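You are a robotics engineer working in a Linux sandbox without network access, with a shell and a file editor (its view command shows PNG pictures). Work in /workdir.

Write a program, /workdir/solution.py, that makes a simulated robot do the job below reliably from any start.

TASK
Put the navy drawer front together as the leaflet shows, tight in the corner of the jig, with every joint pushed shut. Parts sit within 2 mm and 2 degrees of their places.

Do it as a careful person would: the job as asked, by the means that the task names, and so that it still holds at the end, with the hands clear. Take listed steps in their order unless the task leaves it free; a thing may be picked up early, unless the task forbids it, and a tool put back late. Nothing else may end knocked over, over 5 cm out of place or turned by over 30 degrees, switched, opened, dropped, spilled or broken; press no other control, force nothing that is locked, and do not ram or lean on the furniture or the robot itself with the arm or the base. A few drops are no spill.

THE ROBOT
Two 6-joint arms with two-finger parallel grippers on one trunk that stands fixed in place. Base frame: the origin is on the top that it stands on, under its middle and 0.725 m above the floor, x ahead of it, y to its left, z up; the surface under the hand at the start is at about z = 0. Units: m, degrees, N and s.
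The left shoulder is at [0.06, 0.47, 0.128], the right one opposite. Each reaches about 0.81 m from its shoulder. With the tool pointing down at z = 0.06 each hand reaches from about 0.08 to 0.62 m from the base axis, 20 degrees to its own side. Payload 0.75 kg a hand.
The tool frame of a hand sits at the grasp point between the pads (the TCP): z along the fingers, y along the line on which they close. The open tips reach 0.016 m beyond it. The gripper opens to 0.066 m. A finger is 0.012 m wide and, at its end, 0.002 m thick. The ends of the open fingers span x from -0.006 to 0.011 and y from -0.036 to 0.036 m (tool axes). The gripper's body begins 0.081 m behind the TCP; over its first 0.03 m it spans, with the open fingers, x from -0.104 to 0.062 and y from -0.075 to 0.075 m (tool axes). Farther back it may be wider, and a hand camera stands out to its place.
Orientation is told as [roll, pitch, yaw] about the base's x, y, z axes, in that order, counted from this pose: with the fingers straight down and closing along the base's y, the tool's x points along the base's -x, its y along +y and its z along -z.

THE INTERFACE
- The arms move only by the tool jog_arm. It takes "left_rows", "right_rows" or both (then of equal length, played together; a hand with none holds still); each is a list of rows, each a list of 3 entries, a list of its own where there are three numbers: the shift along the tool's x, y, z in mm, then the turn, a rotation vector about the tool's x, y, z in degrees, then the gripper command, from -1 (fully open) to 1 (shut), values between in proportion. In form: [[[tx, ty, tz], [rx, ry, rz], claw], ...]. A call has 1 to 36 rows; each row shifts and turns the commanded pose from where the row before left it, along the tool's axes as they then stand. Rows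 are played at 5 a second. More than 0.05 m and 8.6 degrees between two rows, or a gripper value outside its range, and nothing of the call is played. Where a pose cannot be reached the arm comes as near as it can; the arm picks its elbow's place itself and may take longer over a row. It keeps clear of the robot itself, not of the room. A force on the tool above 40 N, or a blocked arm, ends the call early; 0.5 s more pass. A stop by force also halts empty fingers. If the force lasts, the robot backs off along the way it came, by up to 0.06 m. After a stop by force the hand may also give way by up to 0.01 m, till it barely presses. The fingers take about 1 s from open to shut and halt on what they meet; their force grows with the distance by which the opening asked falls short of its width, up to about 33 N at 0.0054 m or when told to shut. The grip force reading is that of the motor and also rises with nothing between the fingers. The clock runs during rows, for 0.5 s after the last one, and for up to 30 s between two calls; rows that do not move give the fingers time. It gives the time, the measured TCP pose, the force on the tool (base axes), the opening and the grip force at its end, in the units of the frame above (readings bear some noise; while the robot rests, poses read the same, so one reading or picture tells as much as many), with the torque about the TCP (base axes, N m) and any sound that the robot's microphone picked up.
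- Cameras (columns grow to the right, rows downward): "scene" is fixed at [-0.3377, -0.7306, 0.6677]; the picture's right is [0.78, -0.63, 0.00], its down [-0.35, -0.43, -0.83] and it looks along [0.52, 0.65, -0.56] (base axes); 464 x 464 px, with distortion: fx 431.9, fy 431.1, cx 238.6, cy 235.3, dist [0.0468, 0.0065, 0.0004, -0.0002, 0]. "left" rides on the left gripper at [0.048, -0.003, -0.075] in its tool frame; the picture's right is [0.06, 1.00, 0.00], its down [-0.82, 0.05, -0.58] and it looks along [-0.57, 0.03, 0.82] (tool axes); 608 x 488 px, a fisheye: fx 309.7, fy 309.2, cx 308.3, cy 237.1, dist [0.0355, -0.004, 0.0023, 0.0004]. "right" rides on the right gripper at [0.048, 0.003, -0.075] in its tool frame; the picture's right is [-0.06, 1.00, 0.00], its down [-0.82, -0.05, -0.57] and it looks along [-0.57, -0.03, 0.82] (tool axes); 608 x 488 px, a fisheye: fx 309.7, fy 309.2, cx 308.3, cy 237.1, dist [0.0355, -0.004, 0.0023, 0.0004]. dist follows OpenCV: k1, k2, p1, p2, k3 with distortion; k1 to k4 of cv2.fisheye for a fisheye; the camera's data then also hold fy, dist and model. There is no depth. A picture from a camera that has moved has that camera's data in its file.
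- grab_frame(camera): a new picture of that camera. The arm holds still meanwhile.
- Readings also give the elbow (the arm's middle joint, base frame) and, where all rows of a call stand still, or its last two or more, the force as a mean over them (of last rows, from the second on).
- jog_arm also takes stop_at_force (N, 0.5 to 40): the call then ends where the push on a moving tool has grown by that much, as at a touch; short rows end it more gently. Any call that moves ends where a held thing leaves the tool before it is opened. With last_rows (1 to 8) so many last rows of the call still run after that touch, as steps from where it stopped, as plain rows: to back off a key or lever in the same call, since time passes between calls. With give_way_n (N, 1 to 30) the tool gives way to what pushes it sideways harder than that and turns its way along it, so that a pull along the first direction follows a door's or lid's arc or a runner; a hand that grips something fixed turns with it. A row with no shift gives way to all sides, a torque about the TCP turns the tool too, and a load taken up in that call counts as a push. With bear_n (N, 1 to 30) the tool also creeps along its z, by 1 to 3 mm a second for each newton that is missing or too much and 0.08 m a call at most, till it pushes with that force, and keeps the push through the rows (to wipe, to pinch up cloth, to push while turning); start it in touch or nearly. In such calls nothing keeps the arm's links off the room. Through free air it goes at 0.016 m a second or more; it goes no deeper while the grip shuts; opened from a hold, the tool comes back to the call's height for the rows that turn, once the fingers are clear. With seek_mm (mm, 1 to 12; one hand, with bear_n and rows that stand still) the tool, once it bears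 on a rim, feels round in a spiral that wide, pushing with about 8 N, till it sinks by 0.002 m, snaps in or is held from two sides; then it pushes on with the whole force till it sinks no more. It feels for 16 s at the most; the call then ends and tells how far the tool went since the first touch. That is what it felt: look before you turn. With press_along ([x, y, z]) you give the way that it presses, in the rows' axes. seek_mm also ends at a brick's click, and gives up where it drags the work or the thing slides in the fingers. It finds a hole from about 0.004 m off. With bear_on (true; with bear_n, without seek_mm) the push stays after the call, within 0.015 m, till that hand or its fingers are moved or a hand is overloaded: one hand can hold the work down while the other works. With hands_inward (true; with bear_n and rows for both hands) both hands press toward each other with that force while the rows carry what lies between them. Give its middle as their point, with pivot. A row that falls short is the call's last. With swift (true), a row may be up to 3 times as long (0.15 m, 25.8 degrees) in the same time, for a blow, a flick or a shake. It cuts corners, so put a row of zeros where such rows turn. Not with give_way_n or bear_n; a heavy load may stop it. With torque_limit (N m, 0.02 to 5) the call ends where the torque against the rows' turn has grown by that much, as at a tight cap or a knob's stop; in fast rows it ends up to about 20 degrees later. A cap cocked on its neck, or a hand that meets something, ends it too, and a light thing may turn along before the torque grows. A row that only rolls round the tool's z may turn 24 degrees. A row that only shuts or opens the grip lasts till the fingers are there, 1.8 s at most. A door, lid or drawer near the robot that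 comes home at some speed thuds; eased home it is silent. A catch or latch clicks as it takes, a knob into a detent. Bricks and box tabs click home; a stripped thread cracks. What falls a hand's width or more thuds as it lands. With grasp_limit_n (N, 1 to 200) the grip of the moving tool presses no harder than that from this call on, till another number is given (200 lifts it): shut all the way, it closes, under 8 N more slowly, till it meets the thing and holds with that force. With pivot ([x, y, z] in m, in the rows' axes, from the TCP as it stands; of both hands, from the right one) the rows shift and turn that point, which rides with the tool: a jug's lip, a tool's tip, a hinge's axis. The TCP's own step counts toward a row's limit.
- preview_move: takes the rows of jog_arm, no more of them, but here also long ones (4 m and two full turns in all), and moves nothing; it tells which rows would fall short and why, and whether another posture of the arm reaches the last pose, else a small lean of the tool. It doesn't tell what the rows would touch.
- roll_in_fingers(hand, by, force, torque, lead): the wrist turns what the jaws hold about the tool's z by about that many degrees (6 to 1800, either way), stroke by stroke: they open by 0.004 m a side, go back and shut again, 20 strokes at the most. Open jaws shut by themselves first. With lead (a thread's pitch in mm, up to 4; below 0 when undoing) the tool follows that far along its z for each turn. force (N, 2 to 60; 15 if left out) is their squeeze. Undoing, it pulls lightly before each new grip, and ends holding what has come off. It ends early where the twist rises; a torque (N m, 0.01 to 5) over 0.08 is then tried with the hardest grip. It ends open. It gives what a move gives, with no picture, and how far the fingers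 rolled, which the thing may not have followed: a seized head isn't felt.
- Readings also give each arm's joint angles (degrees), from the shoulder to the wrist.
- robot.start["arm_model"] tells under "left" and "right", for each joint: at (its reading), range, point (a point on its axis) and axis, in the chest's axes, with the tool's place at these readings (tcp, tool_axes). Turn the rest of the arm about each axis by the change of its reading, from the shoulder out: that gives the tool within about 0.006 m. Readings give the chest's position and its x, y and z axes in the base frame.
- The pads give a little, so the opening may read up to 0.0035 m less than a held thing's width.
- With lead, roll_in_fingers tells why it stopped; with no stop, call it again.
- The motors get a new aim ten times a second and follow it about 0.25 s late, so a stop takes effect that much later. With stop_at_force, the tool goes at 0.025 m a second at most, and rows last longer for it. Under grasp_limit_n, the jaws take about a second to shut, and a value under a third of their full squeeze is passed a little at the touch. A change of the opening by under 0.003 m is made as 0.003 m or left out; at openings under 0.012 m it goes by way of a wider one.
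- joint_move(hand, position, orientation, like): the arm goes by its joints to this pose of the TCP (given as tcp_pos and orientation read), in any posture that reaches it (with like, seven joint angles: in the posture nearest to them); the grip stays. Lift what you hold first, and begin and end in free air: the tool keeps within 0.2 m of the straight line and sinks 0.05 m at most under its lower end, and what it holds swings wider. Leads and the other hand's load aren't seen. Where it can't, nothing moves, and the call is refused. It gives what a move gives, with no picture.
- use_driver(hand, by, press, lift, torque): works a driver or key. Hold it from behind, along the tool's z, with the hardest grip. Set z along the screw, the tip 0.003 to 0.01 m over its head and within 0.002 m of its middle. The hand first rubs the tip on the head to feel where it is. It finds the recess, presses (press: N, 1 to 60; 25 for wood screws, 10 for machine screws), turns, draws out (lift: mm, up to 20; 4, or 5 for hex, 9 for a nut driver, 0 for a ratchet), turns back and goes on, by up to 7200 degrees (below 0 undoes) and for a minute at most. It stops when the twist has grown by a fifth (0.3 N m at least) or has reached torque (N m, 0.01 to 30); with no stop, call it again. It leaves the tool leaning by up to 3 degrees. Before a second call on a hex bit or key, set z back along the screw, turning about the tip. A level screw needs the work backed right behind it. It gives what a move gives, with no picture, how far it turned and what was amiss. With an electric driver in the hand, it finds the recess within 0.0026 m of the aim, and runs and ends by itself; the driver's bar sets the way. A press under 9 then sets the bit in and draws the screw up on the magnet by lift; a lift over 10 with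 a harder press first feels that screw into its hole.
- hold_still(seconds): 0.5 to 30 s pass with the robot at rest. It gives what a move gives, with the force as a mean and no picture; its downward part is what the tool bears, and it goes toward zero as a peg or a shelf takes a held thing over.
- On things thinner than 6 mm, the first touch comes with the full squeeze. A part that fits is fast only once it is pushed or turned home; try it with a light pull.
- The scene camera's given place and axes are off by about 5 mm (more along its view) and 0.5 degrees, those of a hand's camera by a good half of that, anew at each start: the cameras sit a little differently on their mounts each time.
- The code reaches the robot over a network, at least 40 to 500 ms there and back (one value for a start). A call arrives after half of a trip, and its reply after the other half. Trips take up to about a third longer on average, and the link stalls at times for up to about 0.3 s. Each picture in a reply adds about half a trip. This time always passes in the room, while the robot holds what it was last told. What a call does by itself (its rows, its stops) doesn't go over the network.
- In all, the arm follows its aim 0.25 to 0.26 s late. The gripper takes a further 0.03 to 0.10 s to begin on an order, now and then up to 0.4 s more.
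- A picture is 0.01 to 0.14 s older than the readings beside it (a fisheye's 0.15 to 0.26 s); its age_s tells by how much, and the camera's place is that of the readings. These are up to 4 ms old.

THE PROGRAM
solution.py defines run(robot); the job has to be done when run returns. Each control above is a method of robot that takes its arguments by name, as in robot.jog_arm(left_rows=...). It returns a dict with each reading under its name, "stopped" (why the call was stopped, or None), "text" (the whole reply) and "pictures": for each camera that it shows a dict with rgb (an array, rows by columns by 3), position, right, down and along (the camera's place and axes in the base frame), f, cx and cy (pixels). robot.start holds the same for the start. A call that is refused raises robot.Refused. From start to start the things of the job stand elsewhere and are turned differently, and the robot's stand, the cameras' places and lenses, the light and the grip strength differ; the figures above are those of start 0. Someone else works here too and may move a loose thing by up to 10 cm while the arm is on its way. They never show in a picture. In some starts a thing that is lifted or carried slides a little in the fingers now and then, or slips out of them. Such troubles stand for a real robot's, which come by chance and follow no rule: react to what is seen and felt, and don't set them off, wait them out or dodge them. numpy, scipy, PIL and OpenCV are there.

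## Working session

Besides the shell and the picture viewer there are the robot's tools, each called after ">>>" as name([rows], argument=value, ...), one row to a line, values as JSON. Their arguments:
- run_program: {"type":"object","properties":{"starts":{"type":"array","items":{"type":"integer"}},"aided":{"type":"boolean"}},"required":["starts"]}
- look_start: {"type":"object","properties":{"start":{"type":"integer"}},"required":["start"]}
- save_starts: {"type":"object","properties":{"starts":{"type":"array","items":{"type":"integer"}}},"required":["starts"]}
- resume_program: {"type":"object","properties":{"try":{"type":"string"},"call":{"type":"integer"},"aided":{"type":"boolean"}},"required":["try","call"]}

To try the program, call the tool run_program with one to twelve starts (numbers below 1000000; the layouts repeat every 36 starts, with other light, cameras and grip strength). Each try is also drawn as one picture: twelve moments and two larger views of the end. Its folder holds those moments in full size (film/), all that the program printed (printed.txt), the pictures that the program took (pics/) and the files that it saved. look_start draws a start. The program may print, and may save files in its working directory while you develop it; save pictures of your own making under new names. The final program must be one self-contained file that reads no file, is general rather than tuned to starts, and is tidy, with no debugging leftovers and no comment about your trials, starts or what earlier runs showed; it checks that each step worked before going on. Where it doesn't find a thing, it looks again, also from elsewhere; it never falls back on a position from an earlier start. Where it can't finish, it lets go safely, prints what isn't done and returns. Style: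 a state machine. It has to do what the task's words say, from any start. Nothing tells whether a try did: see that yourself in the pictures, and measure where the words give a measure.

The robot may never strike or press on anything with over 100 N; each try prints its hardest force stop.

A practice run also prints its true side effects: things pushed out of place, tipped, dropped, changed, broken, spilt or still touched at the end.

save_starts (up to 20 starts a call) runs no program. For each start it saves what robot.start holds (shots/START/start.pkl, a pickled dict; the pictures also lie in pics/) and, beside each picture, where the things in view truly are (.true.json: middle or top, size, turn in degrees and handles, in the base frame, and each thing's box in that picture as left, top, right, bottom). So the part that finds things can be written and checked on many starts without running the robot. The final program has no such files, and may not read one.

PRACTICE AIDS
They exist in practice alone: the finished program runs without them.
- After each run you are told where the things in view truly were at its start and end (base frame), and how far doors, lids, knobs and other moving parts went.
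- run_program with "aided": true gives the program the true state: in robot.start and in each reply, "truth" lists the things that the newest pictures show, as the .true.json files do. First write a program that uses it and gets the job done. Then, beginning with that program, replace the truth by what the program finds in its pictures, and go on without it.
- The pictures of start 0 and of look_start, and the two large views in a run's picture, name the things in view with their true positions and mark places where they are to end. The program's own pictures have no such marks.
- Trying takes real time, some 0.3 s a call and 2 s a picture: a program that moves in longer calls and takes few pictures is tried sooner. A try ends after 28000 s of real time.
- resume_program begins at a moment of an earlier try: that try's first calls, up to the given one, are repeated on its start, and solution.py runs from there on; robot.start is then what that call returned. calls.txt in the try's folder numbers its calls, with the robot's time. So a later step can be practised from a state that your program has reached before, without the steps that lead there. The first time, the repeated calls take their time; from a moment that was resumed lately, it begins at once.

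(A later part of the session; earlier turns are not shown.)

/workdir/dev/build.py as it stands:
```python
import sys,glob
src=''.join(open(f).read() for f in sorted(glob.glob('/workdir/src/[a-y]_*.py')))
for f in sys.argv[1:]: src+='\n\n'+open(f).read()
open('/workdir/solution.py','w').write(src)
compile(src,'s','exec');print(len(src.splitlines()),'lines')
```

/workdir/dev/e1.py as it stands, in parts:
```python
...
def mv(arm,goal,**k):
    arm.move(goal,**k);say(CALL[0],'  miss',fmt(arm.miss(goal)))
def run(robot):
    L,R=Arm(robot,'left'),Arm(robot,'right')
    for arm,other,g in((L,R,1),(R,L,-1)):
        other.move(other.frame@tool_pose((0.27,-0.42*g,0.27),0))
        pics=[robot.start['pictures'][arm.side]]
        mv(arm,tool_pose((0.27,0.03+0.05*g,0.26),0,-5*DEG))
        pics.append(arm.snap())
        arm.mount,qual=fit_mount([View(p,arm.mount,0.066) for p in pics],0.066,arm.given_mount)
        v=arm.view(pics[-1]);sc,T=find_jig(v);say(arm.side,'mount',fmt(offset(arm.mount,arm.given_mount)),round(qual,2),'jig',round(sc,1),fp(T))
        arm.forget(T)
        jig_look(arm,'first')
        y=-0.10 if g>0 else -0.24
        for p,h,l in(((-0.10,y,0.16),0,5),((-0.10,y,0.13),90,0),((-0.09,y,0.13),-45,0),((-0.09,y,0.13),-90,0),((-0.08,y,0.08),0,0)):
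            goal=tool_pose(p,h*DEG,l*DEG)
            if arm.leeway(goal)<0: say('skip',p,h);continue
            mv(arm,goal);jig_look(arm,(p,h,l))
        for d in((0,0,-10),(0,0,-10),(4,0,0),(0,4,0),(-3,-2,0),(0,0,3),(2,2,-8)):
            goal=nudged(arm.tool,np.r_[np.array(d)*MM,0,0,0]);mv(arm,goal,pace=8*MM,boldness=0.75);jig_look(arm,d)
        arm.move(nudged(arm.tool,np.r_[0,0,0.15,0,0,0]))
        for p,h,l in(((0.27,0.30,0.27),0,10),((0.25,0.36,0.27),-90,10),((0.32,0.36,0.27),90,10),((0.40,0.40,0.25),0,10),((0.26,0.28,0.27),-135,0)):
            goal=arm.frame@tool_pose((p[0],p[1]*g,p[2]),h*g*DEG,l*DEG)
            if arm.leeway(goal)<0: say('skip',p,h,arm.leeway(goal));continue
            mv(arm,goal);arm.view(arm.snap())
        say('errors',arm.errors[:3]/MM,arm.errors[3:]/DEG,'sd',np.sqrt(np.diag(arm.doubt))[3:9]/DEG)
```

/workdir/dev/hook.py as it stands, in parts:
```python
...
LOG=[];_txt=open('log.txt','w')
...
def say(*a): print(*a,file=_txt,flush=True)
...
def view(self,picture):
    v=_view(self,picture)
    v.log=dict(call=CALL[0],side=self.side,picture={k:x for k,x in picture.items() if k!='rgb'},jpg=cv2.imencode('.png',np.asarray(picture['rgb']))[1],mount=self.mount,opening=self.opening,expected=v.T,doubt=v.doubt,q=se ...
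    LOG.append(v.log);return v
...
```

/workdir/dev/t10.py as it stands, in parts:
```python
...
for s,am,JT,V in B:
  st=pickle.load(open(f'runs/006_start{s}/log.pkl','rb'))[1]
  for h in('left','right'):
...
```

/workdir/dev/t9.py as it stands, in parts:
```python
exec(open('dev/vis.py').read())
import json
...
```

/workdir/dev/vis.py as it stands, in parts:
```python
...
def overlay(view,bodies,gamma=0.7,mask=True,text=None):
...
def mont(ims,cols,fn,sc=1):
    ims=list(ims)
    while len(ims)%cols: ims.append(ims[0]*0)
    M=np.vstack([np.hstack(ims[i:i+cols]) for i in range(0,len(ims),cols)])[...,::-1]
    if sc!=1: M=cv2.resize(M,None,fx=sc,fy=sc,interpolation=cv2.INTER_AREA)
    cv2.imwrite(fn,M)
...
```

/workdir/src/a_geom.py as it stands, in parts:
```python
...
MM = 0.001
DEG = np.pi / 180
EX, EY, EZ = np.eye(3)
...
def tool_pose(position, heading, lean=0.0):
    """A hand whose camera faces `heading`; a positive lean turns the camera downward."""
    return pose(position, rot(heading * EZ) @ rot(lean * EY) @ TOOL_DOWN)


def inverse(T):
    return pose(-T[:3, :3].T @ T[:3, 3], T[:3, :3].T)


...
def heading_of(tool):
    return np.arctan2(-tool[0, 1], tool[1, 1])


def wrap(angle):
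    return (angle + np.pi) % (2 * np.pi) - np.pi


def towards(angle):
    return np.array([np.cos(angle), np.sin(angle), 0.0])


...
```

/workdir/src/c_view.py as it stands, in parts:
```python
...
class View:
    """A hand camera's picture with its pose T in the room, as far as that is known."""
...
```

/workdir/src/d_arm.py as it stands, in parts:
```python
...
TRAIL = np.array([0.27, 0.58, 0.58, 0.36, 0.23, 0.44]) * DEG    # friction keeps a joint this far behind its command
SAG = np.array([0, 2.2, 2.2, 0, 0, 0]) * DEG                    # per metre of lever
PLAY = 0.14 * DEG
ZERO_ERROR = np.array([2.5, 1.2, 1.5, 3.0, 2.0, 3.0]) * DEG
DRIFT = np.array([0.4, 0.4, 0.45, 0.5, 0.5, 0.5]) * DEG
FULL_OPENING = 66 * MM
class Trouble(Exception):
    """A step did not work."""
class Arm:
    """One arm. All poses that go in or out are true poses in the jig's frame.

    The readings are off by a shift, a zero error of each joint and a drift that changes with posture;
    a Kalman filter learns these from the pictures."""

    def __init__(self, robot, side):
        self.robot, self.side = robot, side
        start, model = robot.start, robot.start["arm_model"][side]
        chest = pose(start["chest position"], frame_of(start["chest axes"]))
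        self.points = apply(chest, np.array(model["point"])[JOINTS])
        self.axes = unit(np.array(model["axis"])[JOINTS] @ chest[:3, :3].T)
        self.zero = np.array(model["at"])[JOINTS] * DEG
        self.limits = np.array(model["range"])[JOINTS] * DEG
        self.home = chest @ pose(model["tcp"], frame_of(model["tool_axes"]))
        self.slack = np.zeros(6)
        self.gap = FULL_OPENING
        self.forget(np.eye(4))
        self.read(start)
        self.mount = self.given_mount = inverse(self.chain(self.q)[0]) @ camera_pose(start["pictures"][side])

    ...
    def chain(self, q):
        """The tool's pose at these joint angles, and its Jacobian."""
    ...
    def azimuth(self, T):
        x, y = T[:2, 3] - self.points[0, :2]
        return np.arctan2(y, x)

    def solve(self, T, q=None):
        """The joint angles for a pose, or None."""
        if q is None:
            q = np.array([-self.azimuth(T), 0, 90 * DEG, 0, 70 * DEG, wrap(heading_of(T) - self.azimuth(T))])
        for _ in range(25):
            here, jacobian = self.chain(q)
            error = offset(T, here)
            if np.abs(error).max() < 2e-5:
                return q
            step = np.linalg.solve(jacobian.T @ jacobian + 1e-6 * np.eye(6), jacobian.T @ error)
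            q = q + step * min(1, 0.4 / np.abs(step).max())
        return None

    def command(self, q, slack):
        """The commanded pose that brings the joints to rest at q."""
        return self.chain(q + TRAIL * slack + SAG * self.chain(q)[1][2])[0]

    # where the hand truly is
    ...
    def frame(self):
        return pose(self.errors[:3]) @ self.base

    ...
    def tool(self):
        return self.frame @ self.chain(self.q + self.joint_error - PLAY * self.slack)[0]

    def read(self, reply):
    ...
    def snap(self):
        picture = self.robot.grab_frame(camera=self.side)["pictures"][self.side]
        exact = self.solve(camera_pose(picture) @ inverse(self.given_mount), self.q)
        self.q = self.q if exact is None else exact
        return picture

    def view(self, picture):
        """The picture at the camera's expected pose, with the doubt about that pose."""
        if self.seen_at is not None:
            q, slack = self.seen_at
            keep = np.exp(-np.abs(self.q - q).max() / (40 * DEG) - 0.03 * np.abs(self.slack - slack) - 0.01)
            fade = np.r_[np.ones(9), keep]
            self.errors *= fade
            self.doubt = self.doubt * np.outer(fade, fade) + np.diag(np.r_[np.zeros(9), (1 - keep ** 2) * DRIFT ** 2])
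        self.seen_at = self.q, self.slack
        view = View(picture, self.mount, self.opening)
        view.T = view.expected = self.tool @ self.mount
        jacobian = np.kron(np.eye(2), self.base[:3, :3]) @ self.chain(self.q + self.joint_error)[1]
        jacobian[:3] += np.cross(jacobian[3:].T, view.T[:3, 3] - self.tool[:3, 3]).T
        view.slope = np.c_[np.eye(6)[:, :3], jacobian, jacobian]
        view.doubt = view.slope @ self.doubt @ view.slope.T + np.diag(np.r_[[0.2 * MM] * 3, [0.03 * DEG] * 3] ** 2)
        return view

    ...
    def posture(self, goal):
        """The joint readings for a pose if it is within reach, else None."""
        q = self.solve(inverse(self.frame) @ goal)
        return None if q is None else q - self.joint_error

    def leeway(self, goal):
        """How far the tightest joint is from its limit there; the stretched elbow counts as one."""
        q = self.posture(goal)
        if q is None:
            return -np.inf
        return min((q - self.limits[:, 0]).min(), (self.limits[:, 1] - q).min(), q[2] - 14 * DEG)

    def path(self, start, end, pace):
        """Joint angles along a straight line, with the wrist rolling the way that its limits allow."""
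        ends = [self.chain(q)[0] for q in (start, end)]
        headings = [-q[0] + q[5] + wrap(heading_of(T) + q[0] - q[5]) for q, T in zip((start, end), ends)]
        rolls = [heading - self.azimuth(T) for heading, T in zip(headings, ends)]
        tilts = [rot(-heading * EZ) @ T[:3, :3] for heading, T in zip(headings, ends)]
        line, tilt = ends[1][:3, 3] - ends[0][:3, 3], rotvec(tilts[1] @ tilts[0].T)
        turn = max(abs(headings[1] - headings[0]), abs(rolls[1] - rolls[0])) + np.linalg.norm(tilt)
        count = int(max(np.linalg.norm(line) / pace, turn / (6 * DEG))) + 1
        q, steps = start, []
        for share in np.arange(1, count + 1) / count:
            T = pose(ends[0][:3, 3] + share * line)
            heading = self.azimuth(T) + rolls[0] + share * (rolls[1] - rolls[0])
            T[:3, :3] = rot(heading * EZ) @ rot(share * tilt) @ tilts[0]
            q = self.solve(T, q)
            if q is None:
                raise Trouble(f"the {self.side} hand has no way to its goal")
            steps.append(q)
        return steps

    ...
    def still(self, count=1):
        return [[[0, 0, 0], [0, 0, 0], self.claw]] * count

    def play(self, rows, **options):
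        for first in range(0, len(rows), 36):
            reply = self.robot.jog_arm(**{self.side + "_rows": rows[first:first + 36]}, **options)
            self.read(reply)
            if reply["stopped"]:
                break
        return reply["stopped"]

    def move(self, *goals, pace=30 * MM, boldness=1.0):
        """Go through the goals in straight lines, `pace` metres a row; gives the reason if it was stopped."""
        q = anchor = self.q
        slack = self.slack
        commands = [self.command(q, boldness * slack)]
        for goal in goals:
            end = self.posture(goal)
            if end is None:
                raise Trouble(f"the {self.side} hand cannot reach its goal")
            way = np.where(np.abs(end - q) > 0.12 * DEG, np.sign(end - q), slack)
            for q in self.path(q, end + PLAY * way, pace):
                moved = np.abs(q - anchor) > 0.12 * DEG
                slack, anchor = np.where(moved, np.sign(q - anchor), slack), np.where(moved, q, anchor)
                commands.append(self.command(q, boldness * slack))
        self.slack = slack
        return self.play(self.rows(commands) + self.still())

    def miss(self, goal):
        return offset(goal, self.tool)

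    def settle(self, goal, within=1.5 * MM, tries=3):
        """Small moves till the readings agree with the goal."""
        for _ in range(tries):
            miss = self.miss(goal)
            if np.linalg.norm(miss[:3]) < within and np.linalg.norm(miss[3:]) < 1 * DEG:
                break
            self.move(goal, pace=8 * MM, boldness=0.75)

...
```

>>> run_program(starts=[0,1,12,22,29,13], aided=true)

```text
start 0: the program ran to its end; ended at 128 s after 70 calls; force stops 0; side effects: none; picture: runs/007_start0/film.png
truly, at the start (base frame, m): short stile middle [0.281, -0.433, 0.01], turned -18.0 degrees; short stile middle [0.151, 0.254, 0.01], turned 6.0 degrees; long rail middle [0.37, 0.357, 0.01], turned 4.0 degrees; long rail middle [0.208, -0.205, 0.01], turned 2.0 degrees; center panel middle [0.147, -0.282, 0.006], turned 0.0 degrees; leaflet middle [0.463, -0.041, 0.133], turned -82.0 degrees
truly, at the end (base frame, m): short stile middle [0.281, -0.433, 0.01], turned -18.0 degrees; short stile middle [0.151, 0.254, 0.01], turned 6.0 degrees; long rail middle [0.37, 0.357, 0.01], turned 4.0 degrees; long rail middle [0.208, -0.205, 0.01], turned 2.0 degrees; center panel middle [0.147, -0.282, 0.006], turned 0.0 degrees; leaflet middle [0.463, -0.041, 0.133], turned -82.0 degrees

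start 1: the program ran to its end; ended at 99 s after 73 calls; force stops 0; side effects: none; picture: runs/007_start1/film.png
truly, at the start (base frame, m): short stile middle [0.403, -0.399, 0.01], turned -133.0 degrees; short stile middle [0.368, 0.358, 0.01], turned 160.0 degrees; long rail middle [0.295, 0.498, 0.01], turned -30.0 degrees; long rail middle [0.376, -0.174, 0.01], turned 0.0 degrees; center panel middle [0.293, -0.258, 0.006], turned 6.0 degrees; leaflet middle [0.602, 0.106, 0.133], turned -90.0 degrees
truly, at the end (base frame, m): short stile middle [0.403, -0.399, 0.01], turned -133.0 degrees; short stile middle [0.368, 0.358, 0.01], turned 160.0 degrees; long rail middle [0.295, 0.498, 0.01], turned -30.0 degrees; long rail middle [0.376, -0.174, 0.01], turned 0.0 degrees; center panel middle [0.293, -0.258, 0.006], turned 6.0 degrees; leaflet middle [0.602, 0.106, 0.133], turned -90.0 degrees
Traceback (most recent call last):
  File "solution.py", line 736, in run
    try: _run(Spy(robot))
         ~~~~^^^^^^^^^^^^
  File "solution.py", line 695, in run
    arm.move(nudged(arm.tool,np.r_[0,0,0.15,0,0,0]))
    ~~~~~~~~^^^^^^^^^^^^^^^^^^^^^^^^^^^^^^^^^^^^^^^^
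  File "solution.py", line 645, in move
    raise Trouble(f"the {self.side} hand cannot reach its goal")
<run_path>.Trouble: the right hand cannot reach its goal

start 12: the program ran to its end; ended at 37 s after 28 calls; force stops 0; side effects: none; picture: runs/007_start12/film.png
truly, at the start (base frame, m): short stile middle [0.245, -0.485, 0.01], turned 18.0 degrees; short stile middle [0.325, 0.229, 0.01], turned 127.0 degrees; long rail middle [0.533, 0.299, 0.01], turned 29.0 degrees; long rail middle [0.177, -0.288, 0.01], turned 167.0 degrees; center panel middle [0.443, -0.379, 0.006], turned 92.0 degrees; leaflet middle [0.616, -0.083, 0.133], turned -82.0 degrees
truly, at the end (base frame, m): short stile middle [0.245, -0.485, 0.01], turned 18.0 degrees; short stile middle [0.325, 0.229, 0.01], turned 127.0 degrees; long rail middle [0.533, 0.299, 0.01], turned 29.0 degrees; long rail middle [0.177, -0.288, 0.01], turned 167.0 degrees; center panel middle [0.443, -0.379, 0.006], turned 92.0 degrees; leaflet middle [0.616, -0.083, 0.133], turned -82.0 degrees
Traceback (most recent call last):
  File "solution.py", line 736, in run
    try: _run(Spy(robot))
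         ~~~~^^^^^^^^^^^^
  File "solution.py", line 695, in run
    arm.move(nudged(arm.tool,np.r_[0,0,0.15,0,0,0]))
    ~~~~~~~~^^^^^^^^^^^^^^^^^^^^^^^^^^^^^^^^^^^^^^^^
  File "solution.py", line 645, in move
    raise Trouble(f"the {self.side} hand cannot reach its goal")
<run_path>.Trouble: the left hand cannot reach its goal

start 22: the program ran to its end; ended at 98 s after 79 calls; force stops 0; side effects: none; picture: runs/007_start22/film.png
truly, at the start (base frame, m): short stile middle [0.29, -0.517, 0.01], turned 18.0 degrees; short stile middle [0.42, 0.21, 0.01], turned 16.0 degrees; long rail middle [0.202, 0.302, 0.01], turned -11.0 degrees; long rail middle [0.272, -0.323, 0.01], turned 1.0 degrees; center panel middle [0.305, -0.398, 0.006], turned 1.0 degrees; leaflet middle [0.561, -0.153, 0.133], turned -86.0 degrees
truly, at the end (base frame, m): short stile middle [0.29, -0.517, 0.01], turned 18.0 degrees; short stile middle [0.42, 0.21, 0.01], turned 16.0 degrees; long rail middle [0.202, 0.302, 0.01], turned -11.0 degrees; long rail middle [0.272, -0.323, 0.01], turned 1.0 degrees; center panel middle [0.305, -0.398, 0.006], turned 1.0 degrees; leaflet middle [0.561, -0.153, 0.133], turned -86.0 degrees

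start 29: the program ran to its end; ended at 109 s after 70 calls; force stops 0; side effects: none; picture: runs/007_start29/film.png
truly, at the start (base frame, m): short stile middle [0.228, -0.382, 0.01], turned -160.0 degrees; short stile middle [0.186, 0.361, 0.01], turned -171.0 degrees; long rail middle [0.288, 0.542, 0.01], turned -172.0 degrees; long rail middle [0.085, -0.162, 0.01], turned 168.0 degrees; center panel middle [0.223, -0.269, 0.006], turned -179.0 degrees; leaflet middle [0.504, 0.205, 0.133], turned -95.0 degrees
truly, at the end (base frame, m): short stile middle [0.228, -0.382, 0.01], turned -160.0 degrees; short stile middle [0.186, 0.361, 0.01], turned -171.0 degrees; long rail middle [0.288, 0.542, 0.01], turned -172.0 degrees; long rail middle [0.085, -0.162, 0.01], turned 168.0 degrees; center panel middle [0.223, -0.269, 0.006], turned -179.0 degrees; leaflet middle [0.504, 0.205, 0.133], turned -95.0 degrees

start 13: the program ran to its end; ended at 126 s after 70 calls; force stops 0; side effects: none; picture: runs/007_start13/film.png
truly, at the start (base frame, m): short stile middle [0.259, -0.435, 0.01], turned 17.0 degrees; short stile middle [0.322, 0.28, 0.01], turned 177.0 degrees; long rail middle [0.346, 0.473, 0.01], turned -142.0 degrees; long rail middle [0.257, -0.214, 0.01], turned -4.0 degrees; center panel middle [0.287, -0.315, 0.006], turned -8.0 degrees; leaflet middle [0.55, 0.069, 0.133], turned -80.0 degrees
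truly, at the end (base frame, m): short stile middle [0.259, -0.435, 0.01], turned 17.0 degrees; short stile middle [0.322, 0.28, 0.01], turned 177.0 degrees; long rail middle [0.346, 0.473, 0.01], turned -142.0 degrees; long rail middle [0.257, -0.214, 0.01], turned -4.0 degrees; center panel middle [0.287, -0.315, 0.006], turned -8.0 degrees
```

```bash
cd /workdir; cat runs/007_start0/log.txt | cut -c1-150; cat runs/007_start13/log.txt | cut -c1-150 | head -32
```

```text
2   miss [-0.6 -0.2  2.5 -0.3  0.2 -0.1]
left mount [-2.4  2.6  6.6 -0.2  0.1 -0.2] 0.97 jig 26.3 [265.  202.5   0.    0. ]
4 left first innov [ 3.2 11.1  4.3 -1.5  0.4 -0.9] sup 1.0 198
5   miss [ 1.3  2.3 -1.7  0.4 -0.2  0. ]
6 left ((-0.1, -0.1, 0.16), 0, 5) innov [-2.3  1.   0.  -0.8 -0.  -0.1] sup 1.0 278
7   miss [-1.5  0.5 -0.   0.1  0.1 -0.2]
8 left ((-0.1, -0.1, 0.13), 90, 0) innov [-0.5 -0.5  0.4  0.   0.1 -0.1] sup 1.0 205
9   miss [ 0.9 -0.2 -0.3  0.  -0.1 -0. ]
10 left ((-0.09, -0.1, 0.13), -45, 0) innov [ 1.8 -1.1 -0.2  0.1 -0.2 -0.1] sup 1.0 262
11   miss [ 3.6 -0.4  2.2 -0.1 -0.7  0.1]
12 left ((-0.09, -0.1, 0.13), -90, 0) innov [-1.5 -0.9  0.2 -0.3  0.2 -0.3] sup 1.0 208
13   miss [-2.7  1.1 -0.7  0.   0.4 -0.1]
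14 left ((-0.08, -0.1, 0.08), 0, 0) innov [ 1.8  0.3 -1.7  0.2  0.   0.3] sup 0.95 188
15   miss [-0.5  0.4  0.3  0.2 -0.4 -0.6]
16 left (0, 0, -10) innov [-2.1 -0.7 -0.3  0.   0.3 -0.2] sup 0.91 184
17   miss [ 0.7 -0.1 -0.6  0.   0.3  0.4]
18 left (0, 0, -10) innov [ 2.2  0.4  0.5  0.  -0.1  0.2] sup 0.91 181
19   miss [ 1.   0.8 -0.5 -0.  -0.3 -0.2]
20 left (4, 0, 0) innov [-0.1 -0.4  0.5  0.   0.1  0. ] sup 0.92 179
21   miss [-0.2  0.5  2.9 -0.   0.3  0.3]
22 left (0, 4, 0) innov [ 0.6  0.1  0.9 -0.1 -0.1 -0.1] sup 0.91 180
23   miss [ 0.3 -0.4 -2.3  0.1 -0.2 -0.3]
24 left (-3, -2, 0) innov [-2.  -0.6 -0.3 -0.   0.2 -0. ] sup 0.91 182
25   miss [-0.   0.6  1.  -0.3  0.2  0.3]
26 left (0, 0, 3) innov [ 2.   0.3  1.7 -0.2 -0.3 -0. ] sup 0.93 181
27   miss [ 1.  -0.4  0.8  0.1 -0.3 -0.2]
28 left (2, 2, -8) innov [-0.9  0.2 -2.6  0.3  0.4  0.1] sup 0.9 175
30   miss [ 0.4  0.3  0.5  0.2 -0.   0.5]
32   miss [-0.7 -0.8  1.1 -0.3  0.2 -0.2]
34   miss [-0.5  0.6 -0.1 -0.1 -0.2 -0.4]
36   miss [-0.3  0.6  1.6  0.2 -0.6 -0.1]
38   miss [ 1.6  1.4 -0.7  0.4  0.3  0.1]
errors [ 1.8 13.5 -0.5] [-0.4 -0.1 -0.6  1.4 -0.7 -1.3 -0.   0.  -0.   0.   0.  -0. ] sd [1.2 0.8 1.  0.3 0.5 1.2]
41   miss [-3.2 -0.1 -1.8 -0.4 -0.3  0.3]
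right mount [ 0.9  1.2  1.7 -0.1  0.2  0.1] 0.97 jig 25.3 [249.  176.3   0.    2. ]
43 right first innov [-4.8 -4.9 -1.3  1.  -1.1 -0.4] sup 1.0 192
44   miss [ 1.2 -1.8  2.2 -0.  -0.5  0.2]
45 right ((-0.1, -0.24, 0.16), 0, 5) innov [-3.8 -5.6 -0.2  0.  -0.7  0.1] sup 1.0 260
skip (-0.1, -0.24, 0.13) 90
46   miss [-1.8  1.3 -1.4 -0.2  0.3 -0.2]
47 right ((-0.09, -0.24, 0.13), -45, 0) innov [ 0.9 -0.6 -2.1 -0.3 -0.2  0. ] sup 1.0 199
48   miss [ 1.  -0.9 -1.2  0.2 -0.2  0.3]
49 right ((-0.09, -0.24, 0.13), -90, 0) innov [-0.6 -0.7  0.5 -0.1  0.2 -0. ] sup 1.0 159
50   miss [-1.5 -0.8  2.2  0.1  0.3 -0.8]
51 right ((-0.08, -0.24, 0.08), 0, 0) innov [ 2.  -0.3 -0.1 -0.   0.  -0.2] sup 0.96 140
52   miss [-0.3 -0.5 -0.6 -0.3 -0.   0.5]
53 right (0, 0, -10) innov [-1.   0.3 -0.8  0.   0.2 -0.1] sup 0.96 141
54   miss [ 1.3 -1.4  0.2 -0.1 -0.1 -0.5]
55 right (0, 0, -10) innov [ 1.5 -0.1  0.8  0.  -0.2  0. ] sup 0.92 141
56   miss [ 1.2  1.2  0.9  0.5 -0.4  0.3]
57 right (4, 0, 0) innov [ 0.1 -0.   0.3  0.   0.1 -0. ] sup 0.94 142
58   miss [-3.7  0.6  0.  -0.   0.2  0.3]
59 right (0, 4, 0) innov [-0.3  0.  -0.  -0.  -0.   0.1] sup 0.96 140
60   miss [ 1.8 -1.7  3.2 -0.1 -0.  -0. ]
61 right (-3, -2, 0) innov [-0.4  0.2  0.6  0.1  0.1 -0.2] sup 0.97 143
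62   miss [ 1.4  1.4  0.6  0.3 -0.  -0.5]
63 right (0, 0, 3) innov [ 1.8 -0.3  1.5  0.1 -0.3 -0. ] sup 0.99 141
64   miss [ 0.7 -2.2 -4.1 -0.7  0.2  0.1]
65 right (2, 2, -8) innov [-0.3  0.4 -1.7  0.   0.1 -0.1] sup 0.92 143
67   miss [ 0.3 -0.5  0.1 -0.5 -0.1 -0.7]
skip (0.25, 0.36, 0.27) -90 -2.2561270888845977
skip (0.32, 0.36, 0.27) 90 -1.3885206047601644
69   miss [-1.9  0.3  1.3  0.3  0.3 -0.2]
skip (0.26, 0.28, 0.27) -135 -1.6055180347717917
errors [ -2. -16.  -0.] [ 1.3  0.   0.1 -1.1 -1.7  1.5 -0.   0.  -0.   0.  -0.   0. ] sd [1.2 0.7 1.  0.3 0.5 1.2]
2   miss [ 1.2 -0.7  1.  -0.1 -0.2 -0.1]
left mount [ 0.5 -0.4 -4.6 -0.1  0.2 -0. ] 0.84 jig 25.9 [370. 195.   0.   0.]
4 left first innov [ 9.5  8.   4.5 -1.1  1.5  0.6] sup 0.99 231
5   miss [ 1.7 -0.7  3.2 -0.2 -0.   0.1]
6 left ((-0.1, -0.1, 0.16), 0, 5) innov [ 1.5  0.3 -3.2  0.1  0.4  0.2] sup 1.0 268
7   miss [-3.6  1.6 -2.7  0.1  0.6 -0.1]
8 left ((-0.1, -0.1, 0.13), 90, 0) innov [-1.3 -0.5 -0.2  0.2  0.3  0.1] sup 1.0 196
9   miss [-0.9  0.5 -0.5  0.1 -0.  -0. ]
10 left ((-0.09, -0.1, 0.13), -45, 0) innov [ 1.7 -0.2 -1.4  0.1 -0.1  0.1] sup 1.0 254
11   miss [ 3.6  0.6  2.5 -0.  -0.8 -0.1]
12 left ((-0.09, -0.1, 0.13), -90, 0) innov [-1.9 -0.4  0.9 -0.2  0.2 -0.2] sup 1.0 201
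13   miss [-1.7 -1.2  0.2 -0.4  0.6  0.4]
14 left ((-0.08, -0.1, 0.08), 0, 0) innov [ 1.6  0.4 -0.9  0.2 -0.   0.3] sup 1.0 176
15   miss [-0.7  0.8 -1.2  0.4 -0.1 -0.7]
16 left (0, 0, -10) innov [-2.1 -1.2 -0.5 -0.   0.2 -0. ] sup 1.0 175
17   miss [ 0.7 -0.8  0.6 -0.4  0.3  0.6]
18 left (0, 0, -10) innov [ 1.8  1.   0.1  0.2 -0.2 -0. ] sup 0.99 175
19   miss [ 0.4  1.2 -1.6  0.3 -0.4 -0.2]
20 left (4, 0, 0) innov [-0.  -0.2  0.9 -0.1  0.1  0.1] sup 0.99 172
21   miss [-0.7 -0.3  3.9 -0.5  0.3  0.3]
22 left (0, 4, 0) innov [ 0.6  0.2  1.3 -0.1 -0.2  0. ] sup 0.97 172
23   miss [ 0.6 -1.7 -1.   0.2 -0.4 -0.4]
24 left (-3, -2, 0) innov [-2.  -1.3 -0.6 -0.   0.3  0. ] sup 0.99 176
25   miss [ 0.1  2.1  1.  -0.3  0.4  0.1]
26 left (0, 0, 3) innov [ 2.2  1.1  1.7 -0.  -0.4 -0. ] sup 1.0 175
27   miss [ 1.7  0.7 -2.5  0.7  0.3  0.1]
28 left (2, 2, -8) innov [-0.9 -0.4 -3.   0.2  0.3  0.1] sup 0.97 172
30   miss [ 3.8 -0.9 -0.7  0.   0.4 -0.4]
32   miss [-4.7 -2.4  1.2 -0.2  0.3 -0.2]
34   miss [-0.6  1.2 -0.5 -0.2  0.1 -0.3]
36   miss [-0.4 -0.3  0.7  0.  -0.2 -0.1]
38   miss [ 2.6  1.3 -0.1  0.5  0.2  0.3]
```

```bash
cd /workdir; python3 - <<'E'
p='/workdir/src/d_arm.py';s=open(p).read()
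s=s.replace('''        self.slack = np.zeros(6)
''','''        self.waist, self.wrist = np.sign(self.axes[[0, 5], 2])
        self.slack = np.zeros(6)
''')
s=s.replace('''            q = np.array([-self.azimuth(T), 0, 90 * DEG, 0, 70 * DEG, wrap(heading_of(T) - self.azimuth(T))])
''','''            roll = wrap(heading_of(T) - self.azimuth(T))
            q = np.array([self.waist * self.azimuth(T), 0, 90 * DEG, 0, 70 * DEG, self.wrist * roll])
''')
s=s.replace('''        headings = [-q[0] + q[5] + wrap(heading_of(T) + q[0] - q[5]) for q, T in zip((start, end), ends)]
''','''        headings = [self.waist * q[0] + self.wrist * q[5] for q in (start, end)]
        headings = [heading + wrap(heading_of(T) - heading) for heading, T in zip(headings, ends)]
''')
open(p,'w').write(s)
E
cat > dev/t11.py <<'E'
exec(open('dev/vis.py').read())
class Rb: pass
def arms(st,s):
    r=Rb();r.start=dict(st);r.start['pictures']=pickle.load(open(f'shots/{s%36}/start.pkl','rb'))['pictures'];return {h:Arm(r,h) for h in('left','right')}
rows=[]
for d in sorted(glob.glob('runs/007_*')):
    s=int(d.split('start')[1]);LOG,st=pickle.load(open(d+'/log.pkl','rb'));A=arms(st,s)
    for h in A:
        L=[l for l in LOG if l['side']==h and l['fits'] and l['fits'][-1]['bodies'][0][5]>0.8]
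        if len(L)<5: continue
        F=L[-1]['frame'];a=A[h];q0=None
        for l in L:
            T,J=a.chain(l['q']);Tt=inverse(F)@l['fits'][-1]['T']@inverse(l['mount'])
            qt=a.solve(Tt,l['q'])
            rows.append(dict(k=(s,h),dq=qt-l['q'],J=J,slack=l['slack'],q=l['q']))
keys=sorted(set(r['k'] for r in rows))
W=np.r_[[1000/1.0]*3,[57.3/.2]*3]
for name,feat in(('none',lambda r:np.zeros((6,0))),('slack',lambda r:r['J']*r['slack']),('slack+grav',lambda r:np.c_[r['J']*r['slack'],r['J']*r['J'][2]*[0,1,1,0,0,0]])):
    X=[];y=[]
    for r in rows:
        k=keys.index(r['k']);B=np.zeros((6,9*len(keys)));B[:,9*k:9*k+6]=r['J'];B[:3,9*k+6:9*k+9]=np.eye(3)*.1
        X.append(W[:,None]*np.c_[feat(r),B]*DEG);y.append(W*(r['J']@r['dq']))
    X=np.vstack(X);y=np.concatenate(y);x=np.linalg.solve(X.T@X+1e-2*np.eye(X.shape[1]),X.T@y)
    res=(X@x-y).reshape(-1,6)/W
    print(name,res.std(0)*np.r_[[1000]*3,[57.3]*3],x[:-9*len(keys)])
for r,e in list(zip(rows,res))[:26]: print(r['k'],r['slack'],'dq',r['dq']/DEG,'res',-np.linalg.solve(r['J'],e)/DEG)
E
OMP_NUM_THREADS=1 python3 dev/t11.py
```

```text
none [0.52 0.49 0.32 0.11 0.14 0.1 ] []
slack [0.5  0.45 0.27 0.1  0.13 0.09] [-0.03 -0.02 -0.03 -0.04 -0.03 -0.07]
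slack+grav [0.51 0.46 0.27 0.1  0.13 0.09] [-0.03 -0.02 -0.03 -0.04 -0.03 -0.07  0.   -0.46  1.84  0.    0.    0.  ]
(0, 'left') [ 1. -1.  1. -1.  1.  1.] dq [-0.47  0.4  -1.38  1.27 -0.36 -1.17] res [-0.03  0.41 -0.65 -0.17  0.47  0.13]
(0, 'left') [ 1. -1.  1.  1. -1.  1.] dq [-0.34 -0.42 -0.17  1.17 -1.11 -1.22] res [ 0.07 -0.31  0.49 -0.17 -0.4   0.02]
(0, 'left') [ 1.  1. -1. -1.  1.  1.] dq [-0.33 -0.59 -0.06  1.44 -1.09 -1.19] res [ 0.07 -0.4   0.5   0.01 -0.29  0.06]
(0, 'left') [-1.  1. -1. -1.  1. -1.] dq [-0.22 -0.3  -0.38  1.15 -1.05 -1.05] res [ 0.13 -0.11  0.18 -0.28 -0.25  0.08]
(0, 'left') [ 1. -1.  1.  1. -1. -1.] dq [-0.28 -0.16 -0.57  1.28 -0.92 -1.19] res [ 0.13 -0.02  0.04 -0.06 -0.18 -0.07]
(0, 'left') [-1.  1.  1. -1. -1.  1.] dq [-0.38 -0.22 -0.47  1.39 -0.84 -1.3 ] res [-0.01 -0.02  0.06 -0.03 -0.07 -0.03]
(0, 'left') [ 1.  1.  1.  1. -1. -1.] dq [-0.41 -0.12 -0.52  1.46 -0.79 -1.13] res [ 0.    0.09 -0.02  0.11 -0.   -0.  ]
(0, 'left') [-1.  1.  1. -1. -1.  1.] dq [-0.43 -0.17 -0.59  1.57 -0.69 -1.4 ] res [-0.06  0.04 -0.1   0.15  0.1  -0.13]
(0, 'left') [-1.  1. -1.  1.  1. -1.] dq [-0.42 -0.15 -0.46  1.37 -0.81 -1.13] res [-0.05  0.06 -0.02  0.03  0.04  0.  ]
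(0, 'left') [-1. -1.  1. -1. -1. -1.] dq [-0.46  0.01 -0.79  1.54 -0.48 -1.19] res [-0.1   0.17 -0.29  0.12  0.31 -0.05]
(0, 'left') [ 1.  1. -1.  1.  1.  1.] dq [-0.49 -0.2  -0.49  1.52 -0.77 -1.4 ] res [-0.08  0.01 -0.05  0.18  0.08 -0.14]
(0, 'left') [-1. -1. -1. -1.  1. -1.] dq [-0.42 -0.13 -0.6   1.52 -0.72 -1.23] res [-0.06  0.03 -0.16  0.09  0.13 -0.1 ]
(0, 'left') [-1.  1.  1.  1. -1. -1.] dq [-0.39 -0.08 -0.72  1.53 -0.55 -1.23] res [-0.03  0.13 -0.23  0.19  0.25 -0.1 ]
(0, 'right') [ 1.  1. -1. -1.  1.  1.] dq [ 0.74  1.97 -3.46 -0.48  0.02  0.85] res [-0.38  0.66 -1.14  0.52  0.68 -0.37]
(0, 'right') [ 1. -1.  1.  1. -1.  1.] dq [ 1.23 -0.03  0.09 -1.31 -1.59  1.44] res [ 0.23 -0.09  0.08 -0.21 -0.    0.11]
(0, 'right') [ 1.  1.  1. -1. -1.  1.] dq [ 1.16 -0.12  0.23 -1.3  -1.72  1.35] res [ 0.16 -0.08  0.16 -0.3  -0.06  0.09]
(0, 'right') [ 1.  1. -1.  1.  1.  1.] dq [ 1.21 -0.28  0.49 -1.28 -1.75  1.33] res [ 0.2  -0.24  0.36 -0.2  -0.04  0.05]
(0, 'right') [-1.  1.  1. -1. -1. -1.] dq [ 1.21 -0.17  0.1  -1.03 -1.58  1.55] res [ 0.13 -0.05 -0.06 -0.03  0.07  0.14]
(0, 'right') [ 1.  1.  1.  1. -1.  1.] dq [ 1.02 -0.09  0.18 -1.07 -1.69  1.34] res [-0.    0.05 -0.01  0.02 -0.05  0.06]
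(0, 'right') [-1.  1.  1. -1. -1. -1.] dq [ 1.15 -0.13  0.04 -0.96 -1.58  1.52] res [ 0.07  0.02 -0.17  0.04  0.07  0.1 ]
(0, 'right') [-1.  1. -1.  1.  1. -1.] dq [ 1.12 -0.15  0.31 -1.18 -1.82  1.5 ] res [ 0.04 -0.01  0.06 -0.08 -0.13  0.07]
(0, 'right') [ 1.  1. -1. -1.  1.  1.] dq [ 0.91 -0.15  0.3  -0.94 -1.8   1.22] res [-0.12 -0.01  0.06  0.07 -0.1  -0.07]
(0, 'right') [ 1. -1.  1.  1. -1.  1.] dq [ 0.92  0.04  0.07 -1.03 -1.57  1.31] res [-0.11  0.15 -0.14  0.06  0.07  0.02]
(0, 'right') [-1. -1. -1. -1.  1. -1.] dq [ 1.04 -0.1   0.21 -1.   -1.72  1.53] res [-0.04 -0.   -0.05  0.   -0.01  0.11]
(0, 'right') [-1.  1. -1.  1. -1. -1.] dq [ 1.07 -0.16  0.29 -1.15 -1.72  1.54] res [-0.01 -0.02  0.02 -0.06 -0.08  0.12]
(1, 'left') [ 1.  1. -1. -1. -1.  1.] dq [ 1.07 -0.81  0.93 -1.16  0.71  0.52] res [-0.05 -0.16  0.23  0.02 -0.23 -0.21]
```

```bash
cd /workdir
python3 - <<'E'
p='/workdir/src/d_arm.py';s=open(p).read()
s=s.replace('''PLAY = 0.14 * DEG
''','')
s=s.replace('DRIFT = np.array([0.4, 0.4, 0.45, 0.5, 0.5, 0.5]) * DEG','DRIFT = np.array([0.15, 0.2, 0.25, 0.3, 0.3, 0.3]) * DEG')
s=s.replace('''        self.slack = np.zeros(6)
''','''        self.trail, self.lag = TRAIL.copy(), np.zeros(6)
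''')
s=s.replace('''    def command(self, q, slack):
        """The commanded pose that brings the joints to rest at q."""
        return self.chain(q + TRAIL * slack + SAG * self.chain(q)[1][2])[0]
''','''    def command(self, q, lag):
        """The commanded pose that lets the joints rest at q."""
        return self.chain(q + lag + SAG * self.chain(q)[1][2])[0]
''')
s=s.replace(' - PLAY * self.slack','')
s=s.replace('''            q, slack = self.seen_at
            keep = np.exp(-np.abs(self.q - q).max() / (40 * DEG) - 0.03 * np.abs(self.slack - slack) - 0.01)
            fade = np.r_[np.ones(9), keep]
''','''            keep = np.exp(-np.abs(self.q - self.seen_at).max() / (60 * DEG) - 0.04)
            fade = np.r_[np.ones(9), np.full(6, keep)]
''')
s=s.replace("self.seen_at = self.q, self.slack","self.seen_at = self.q")
a=s.index("    def move(self");b=s.index("    def miss(self")
s=s[:a]+'''    def move(self, *goals, pace=30 * MM, touch=False):
        """Go through the goals in straight lines, `pace` metres a row; gives the reason if it was stopped.

        With `touch` the hand may be held up by something, and keeps pressing on it."""
        q = anchor = start = self.q
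        way, lag = np.zeros(6), self.lag
        commands = [self.command(q, lag)]
        for goal in goals:
            end = self.posture(goal)
            if end is None:
                raise Trouble(f"the {self.side} hand cannot reach its goal")
            for q in self.path(q, end, pace):
                moved = np.abs(q - anchor) > 0.08 * DEG
                way, anchor = np.where(moved, np.sign(q - anchor), way), np.where(moved, q, anchor)
                lag = np.where(way != 0, way * self.trail, lag)
                commands.append(self.command(q, lag))
        stopped = self.play(self.rows(commands) + self.still())
        short = q - self.q
        sliding = (way != 0) & ((np.abs(self.q - start) > 0.15 * DEG) | (len(goals) > 1)) & (not touch)
        turned = sliding & (way * self.lag < -0.8 * self.trail) & (np.abs(short) < 2 * TRAIL)
        self.trail = np.clip(self.trail + 0.12 * turned * way * short, 0.5 * TRAIL, 1.6 * TRAIL)
        self.lag = np.where(sliding, way * self.trail, lag + short)
        if stopped:
            self.lag = np.zeros(6)
        return stopped

'''+s[b:]
s=s.replace("self.move(goal, pace=8 * MM, boldness=0.75)","self.move(goal, pace=8 * MM)")
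open(p,'w').write(s)
E
sed -i 's/slack=self.slack,//' dev/hook.py; sed -i 's/,boldness=0.75//; s/arm.move(nudged(arm.tool,np.r_\[0,0,0.15,0,0,0\]))/arm.move(tool_pose((-0.12,y,0.2),0))/' dev/e1.py
python3 - <<'E'
p='/workdir/dev/e1.py';s=open(p).read()
s=s.replace('''        say('errors',''','''        for t in robot.start['truth']:
            if t['name']=='leaflet' or t['centre'][1]*g<0: continue
            c=np.array(t['centre']);c[2]=0
            for sg in(1,-1):
                h=(t['yaw']+90*sg)*DEG
                for lean,back,z in((-25,0.06,0.09),(0,0.05,0.09),(25,0.09,0.09)):
                    goal=arm.frame@tool_pose(c-back*towards(h)+z*EZ,h,lean*DEG)
                    p=c-back*towards(h)
                    if arm.leeway(goal)>10*DEG and np.hypot(*p[:2])>0.22 and p[0]<0.42 and abs(p[1])>0.2:
                        try: mv(arm,goal);arm.view(arm.snap())
                        except Trouble as e: say(e)
                        break
        arm.move(arm.frame@tool_pose((0.3,0.35*g,0.2),0))
        say('trail',arm.trail/DEG*10)
        say('errors',''')
open(p,'w').write(s)
E
python3 dev/build.py dev/e1.py dev/hook.py
```

```text
762 lines
```

>>> run_program(starts=[0,1,12,22,29,13,40,43], aided=true)

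```text
start 0: the program ran to its end; ended at 225 s after 98 calls; force stops 0; side effects: none; picture: runs/008_start0/film.png
truly, at the start (base frame, m): short stile middle [0.281, -0.433, 0.01], turned -18.0 degrees; short stile middle [0.151, 0.254, 0.01], turned 6.0 degrees; long rail middle [0.37, 0.357, 0.01], turned 4.0 degrees; long rail middle [0.208, -0.205, 0.01], turned 2.0 degrees; center panel middle [0.147, -0.282, 0.006], turned 0.0 degrees; leaflet middle [0.463, -0.041, 0.133], turned -82.0 degrees
truly, at the end (base frame, m): short stile middle [0.281, -0.433, 0.01], turned -18.0 degrees; short stile middle [0.151, 0.254, 0.01], turned 6.0 degrees; long rail middle [0.37, 0.357, 0.01], turned 4.0 degrees; long rail middle [0.208, -0.205, 0.01], turned 2.0 degrees; center panel middle [0.147, -0.282, 0.006], turned 0.0 degrees; leaflet middle [0.463, -0.041, 0.133], turned -82.0 degrees

start 1: the program ran to its end; ended at 176 s after 97 calls; force stops 0; side effects: none; picture: runs/008_start1/film.png
truly, at the start (base frame, m): short stile middle [0.403, -0.399, 0.01], turned -133.0 degrees; short stile middle [0.368, 0.358, 0.01], turned 160.0 degrees; long rail middle [0.295, 0.498, 0.01], turned -30.0 degrees; long rail middle [0.376, -0.174, 0.01], turned 0.0 degrees; center panel middle [0.293, -0.258, 0.006], turned 6.0 degrees; leaflet middle [0.602, 0.106, 0.133], turned -90.0 degrees
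truly, at the end (base frame, m): short stile middle [0.403, -0.399, 0.01], turned -133.0 degrees; short stile middle [0.368, 0.358, 0.01], turned 160.0 degrees; long rail middle [0.295, 0.498, 0.01], turned -30.0 degrees; long rail middle [0.376, -0.174, 0.01], turned 0.0 degrees; center panel middle [0.293, -0.258, 0.006], turned 6.0 degrees

start 12: the program ran to its end; ended at 179 s after 94 calls; force stops 0; side effects: none; picture: runs/008_start12/film.png
truly, at the start (base frame, m): short stile middle [0.245, -0.485, 0.01], turned 18.0 degrees; short stile middle [0.325, 0.229, 0.01], turned 127.0 degrees; long rail middle [0.533, 0.299, 0.01], turned 29.0 degrees; long rail middle [0.177, -0.288, 0.01], turned 167.0 degrees; center panel middle [0.443, -0.379, 0.006], turned 92.0 degrees; leaflet middle [0.616, -0.083, 0.133], turned -82.0 degrees
truly, at the end (base frame, m): short stile middle [0.245, -0.485, 0.01], turned 18.0 degrees; short stile middle [0.325, 0.229, 0.01], turned 127.0 degrees; long rail middle [0.533, 0.299, 0.01], turned 29.0 degrees; long rail middle [0.177, -0.288, 0.01], turned 167.0 degrees; center panel middle [0.443, -0.379, 0.006], turned 92.0 degrees; leaflet middle [0.616, -0.083, 0.133], turned -82.0 degrees

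start 22: the program ran to its end; ended at 193 s after 100 calls; force stops 0; side effects: none; picture: runs/008_start22/film.png
truly, at the start (base frame, m): short stile middle [0.29, -0.517, 0.01], turned 18.0 degrees; short stile middle [0.42, 0.21, 0.01], turned 16.0 degrees; long rail middle [0.202, 0.302, 0.01], turned -11.0 degrees; long rail middle [0.272, -0.323, 0.01], turned 1.0 degrees; center panel middle [0.305, -0.398, 0.006], turned 1.0 degrees; leaflet middle [0.561, -0.153, 0.133], turned -86.0 degrees
truly, at the end (base frame, m): short stile middle [0.29, -0.517, 0.01], turned 18.0 degrees; short stile middle [0.468, 0.155, 0.01], turned 19.0 degrees; long rail middle [0.202, 0.302, 0.01], turned -11.0 degrees; long rail middle [0.272, -0.323, 0.01], turned 1.0 degrees; center panel middle [0.305, -0.398, 0.006], turned 1.0 degrees; leaflet middle [0.561, -0.153, 0.133], turned -86.0 degrees

start 29: the program ran to its end; ended at 215 s after 102 calls; force stops 0; side effects: none; picture: runs/008_start29/film.png
truly, at the start (base frame, m): short stile middle [0.228, -0.382, 0.01], turned -160.0 degrees; short stile middle [0.186, 0.361, 0.01], turned -171.0 degrees; long rail middle [0.288, 0.542, 0.01], turned -172.0 degrees; long rail middle [0.085, -0.162, 0.01], turned 168.0 degrees; center panel middle [0.223, -0.269, 0.006], turned -179.0 degrees; leaflet middle [0.504, 0.205, 0.133], turned -95.0 degrees
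truly, at the end (base frame, m): short stile middle [0.228, -0.382, 0.01], turned -160.0 degrees; short stile middle [0.247, 0.334, 0.01], turned -171.0 degrees; long rail middle [0.288, 0.542, 0.01], turned -172.0 degrees; long rail middle [0.085, -0.162, 0.01], turned 168.0 degrees; center panel middle [0.223, -0.269, 0.006], turned -179.0 degrees; leaflet middle [0.504, 0.205, 0.133], turned -95.0 degrees

start 13: the program ran to its end; ended at 224 s after 99 calls; force stops 0; side effects: none; picture: runs/008_start13/film.png
truly, at the start (base frame, m): short stile middle [0.259, -0.435, 0.01], turned 17.0 degrees; short stile middle [0.322, 0.28, 0.01], turned 177.0 degrees; long rail middle [0.346, 0.473, 0.01], turned -142.0 degrees; long rail middle [0.257, -0.214, 0.01], turned -4.0 degrees; center panel middle [0.287, -0.315, 0.006], turned -8.0 degrees; leaflet middle [0.55, 0.069, 0.133], turned -80.0 degrees
truly, at the end (base frame, m): short stile middle [0.259, -0.435, 0.01], turned 17.0 degrees; short stile middle [0.322, 0.28, 0.01], turned 177.0 degrees; long rail middle [0.346, 0.473, 0.01], turned -142.0 degrees; long rail middle [0.257, -0.214, 0.01], turned -4.0 degrees; center panel middle [0.287, -0.315, 0.006], turned -8.0 degrees

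start 40: the program ran to its end; ended at 177 s after 98 calls; force stops 0; side effects: none; picture: runs/008_start40/film.png
truly, at the start (base frame, m): short stile middle [0.259, -0.375, 0.01], turned -170.0 degrees; short stile middle [0.389, 0.334, 0.01], turned 179.0 degrees; long rail middle [0.443, 0.508, 0.01], turned -106.0 degrees; long rail middle [0.357, -0.171, 0.01], turned -3.0 degrees; center panel middle [0.378, -0.282, 0.006], turned -6.0 degrees; leaflet middle [0.586, 0.152, 0.133], turned -91.0 degrees
truly, at the end (base frame, m): short stile middle [0.259, -0.375, 0.01], turned -170.0 degrees; short stile middle [0.389, 0.334, 0.01], turned 179.0 degrees; long rail middle [0.443, 0.508, 0.01], turned -106.0 degrees; long rail middle [0.357, -0.171, 0.01], turned -3.0 degrees; center panel middle [0.378, -0.282, 0.006], turned -6.0 degrees

start 43: the program ran to its end; ended at 213 s after 101 calls; force stops 0; side effects: none; picture: runs/008_start43/film.png
truly, at the start (base frame, m): short stile middle [0.221, -0.512, 0.01], turned 70.0 degrees; short stile middle [0.26, 0.261, 0.01], turned -153.0 degrees; long rail middle [0.325, 0.383, 0.01], turned -4.0 degrees; long rail middle [0.353, -0.271, 0.01], turned -2.0 degrees; center panel middle [0.282, -0.378, 0.006], turned 3.0 degrees; leaflet middle [0.589, -0.048, 0.133], turned -90.0 degrees
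truly, at the end (base frame, m): short stile middle [0.221, -0.512, 0.01], turned 70.0 degrees; short stile middle [0.26, 0.261, 0.01], turned -153.0 degrees; long rail middle [0.325, 0.383, 0.01], turned -4.0 degrees; long rail middle [0.353, -0.271, 0.01], turned -2.0 degrees; center panel middle [0.282, -0.378, 0.006], turned 3.0 degrees; leaflet middle [0.589, -0.048, 0.133], turned -90.0 degrees
```

```bash
cd /workdir; grep -h "trail\|jig\|skip" runs/008_*/log.txt | cut -c1-120 | head -50; cat >> dev/vis.py <<'E'
def load(d):
    LOG,st=pickle.load(open(d+'/log.pkl','rb'));return LOG,st
def remake(l,fitted=False):
    p=dict(l['picture']);p['rgb']=cv2.imdecode(l['jpg'],1)
    v=View(p,l['mount'],l['opening']);v.T=v.expected=l['expected'];v.doubt=l['doubt'];v.l=l
    if fitted and l['fits']: v.T=l['fits'][-1]['T']
    return v
E
cat > dev/t12.py <<'E'
exec(open('dev/vis.py').read())
LOG,st=load(sys.argv[1])
L=[l for l in LOG if not l['fits']]
print([(l['call'],l['side'][0]) for l in L])
sel=[int(x) for x in sys.argv[2:]]
mont([overlay(remake(L[i]),[],text=str(L[i]['call'])) for i in sel],3,'v/a.png',0.85)
E
python3 dev/t12.py runs/008_start0 1 2 3 4 5 6 7 8 9
```

```text
left mount [-2.4  2.6  6.6 -0.2  0.1 -0.2] 0.97 jig 26.7 [265.  202.5   0.    0. ]
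trail [2.7 3.9 4.  1.8 1.2 3.2]
right mount [ 0.9  1.1  1.7 -0.1  0.1  0.1] 0.99 jig 25.4 [249.  176.3   0.    2. ]
trail [2.8 3.9 5.  1.8 1.2 4. ]
left mount [ 1.7  2.2 -1.7 -0.2 -0.  -0.1] 0.89 jig 24.1 [408.1 225.9   0.   -2. ]
trail [2.2 4.4 4.7 2.1 1.2 4.2]
right mount [-5.1 -1.2  3.7 -0.1  0.1  0.2] 0.83 jig 23.7 [410. 240.   0.   0.]
trail [2.7 4.4 3.8 1.8 1.2 3.9]
left mount [ 1.3  1.7  0.3 -0.2  0.1 -0.1] 0.99 jig 20.2 [407.5  90.    0.    0. ]
trail [2.2 4.7 5.2 2.2 1.2 3.2]
right mount [ 0.6 -3.6 -2.7  0.   0.1 -0.1] 1.0 jig 21.7 [422.5  85.    0.    0. ]
trail [3.5 2.9 5.4 1.8 1.8 4.8]
left mount [ 0.5 -0.5 -4.7 -0.1  0.2 -0. ] 0.87 jig 26.2 [370. 195.   0.   0.]
trail [2.  3.9 3.1 2.4 1.2 2.4]
right mount [ 0.3  1.7  2.6 -0.1 -0.   0.1] 0.99 jig 30.3 [357.2 193.7   0.   -6. ]
trail [3.4 5.8 4.8 1.8 2.  4.5]
left mount [ 1.9 -1.5 -3.  -0.1  0.  -0.2] 1.0 jig 30.3 [337.5  77.5   0.    0. ]
trail [2.7 6.  5.6 1.8 1.2 4. ]
right mount [-5.4  0.8  3.1  0.   0.1 -0.1] 0.97 jig 26.8 [371.   94.6   0.   -2. ]
trail [3.7 4.2 4.6 1.8 1.7 3.7]
left mount [ 3.7 -3.1 -4.4 -0.2  0.1  0. ] 1.0 jig 32.7 [308.5 236.9   0.   -2. ]
trail [3.6 4.3 5.2 1.8 1.5 5.5]
right mount [-4.2  2.8  3.2 -0.1  0.  -0. ] 1.0 jig 28.4 [304.6 230.8   0.    2. ]
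trail [3.2 5.  5.6 1.8 1.4 3.3]
left mount [ 0.   4.3  4.3 -0.1  0.1 -0.2] 0.9 jig 25.8 [395.1 238.    0.   -4. ]
trail [3.5 4.2 3.8 1.8 1.9 3.8]
right mount [ 1.4 -0.6 -1.3 -0.2  0.1  0.1] 0.83 jig 23.7 [424.  250.4   0.   -2. ]
trail [3.5 4.  4.7 1.8 2.1 3. ]
left mount [-0.5 -0.5  1.4 -0.   0.3 -0.1] 0.93 jig 23.2 [433.1 152.5   0.   -2. ]
trail [3.  5.5 5.  1.8 1.2 2.8]
right mount [-2.  -1.6  3.7  0.2  0.   0.1] 1.0 jig 23.0 [427.5 117.5   0.    0. ]
trail [2.6 5.5 4.3 1.8 1.2 2.3]
[(3, 'l'), (31, 'l'), (33, 'l'), (35, 'l'), (37, 'l'), (39, 'l'), (41, 'l'), (43, 'l'), (45, 'l'), (49, 'r'), (77, 'r'), (79, 'r'), (81, 'r'), (83, 'r'), (85, 'r'), (87, 'r'), (90, 'r'), (92, 'r'), (94, 'r'), (97, 'r')]
```

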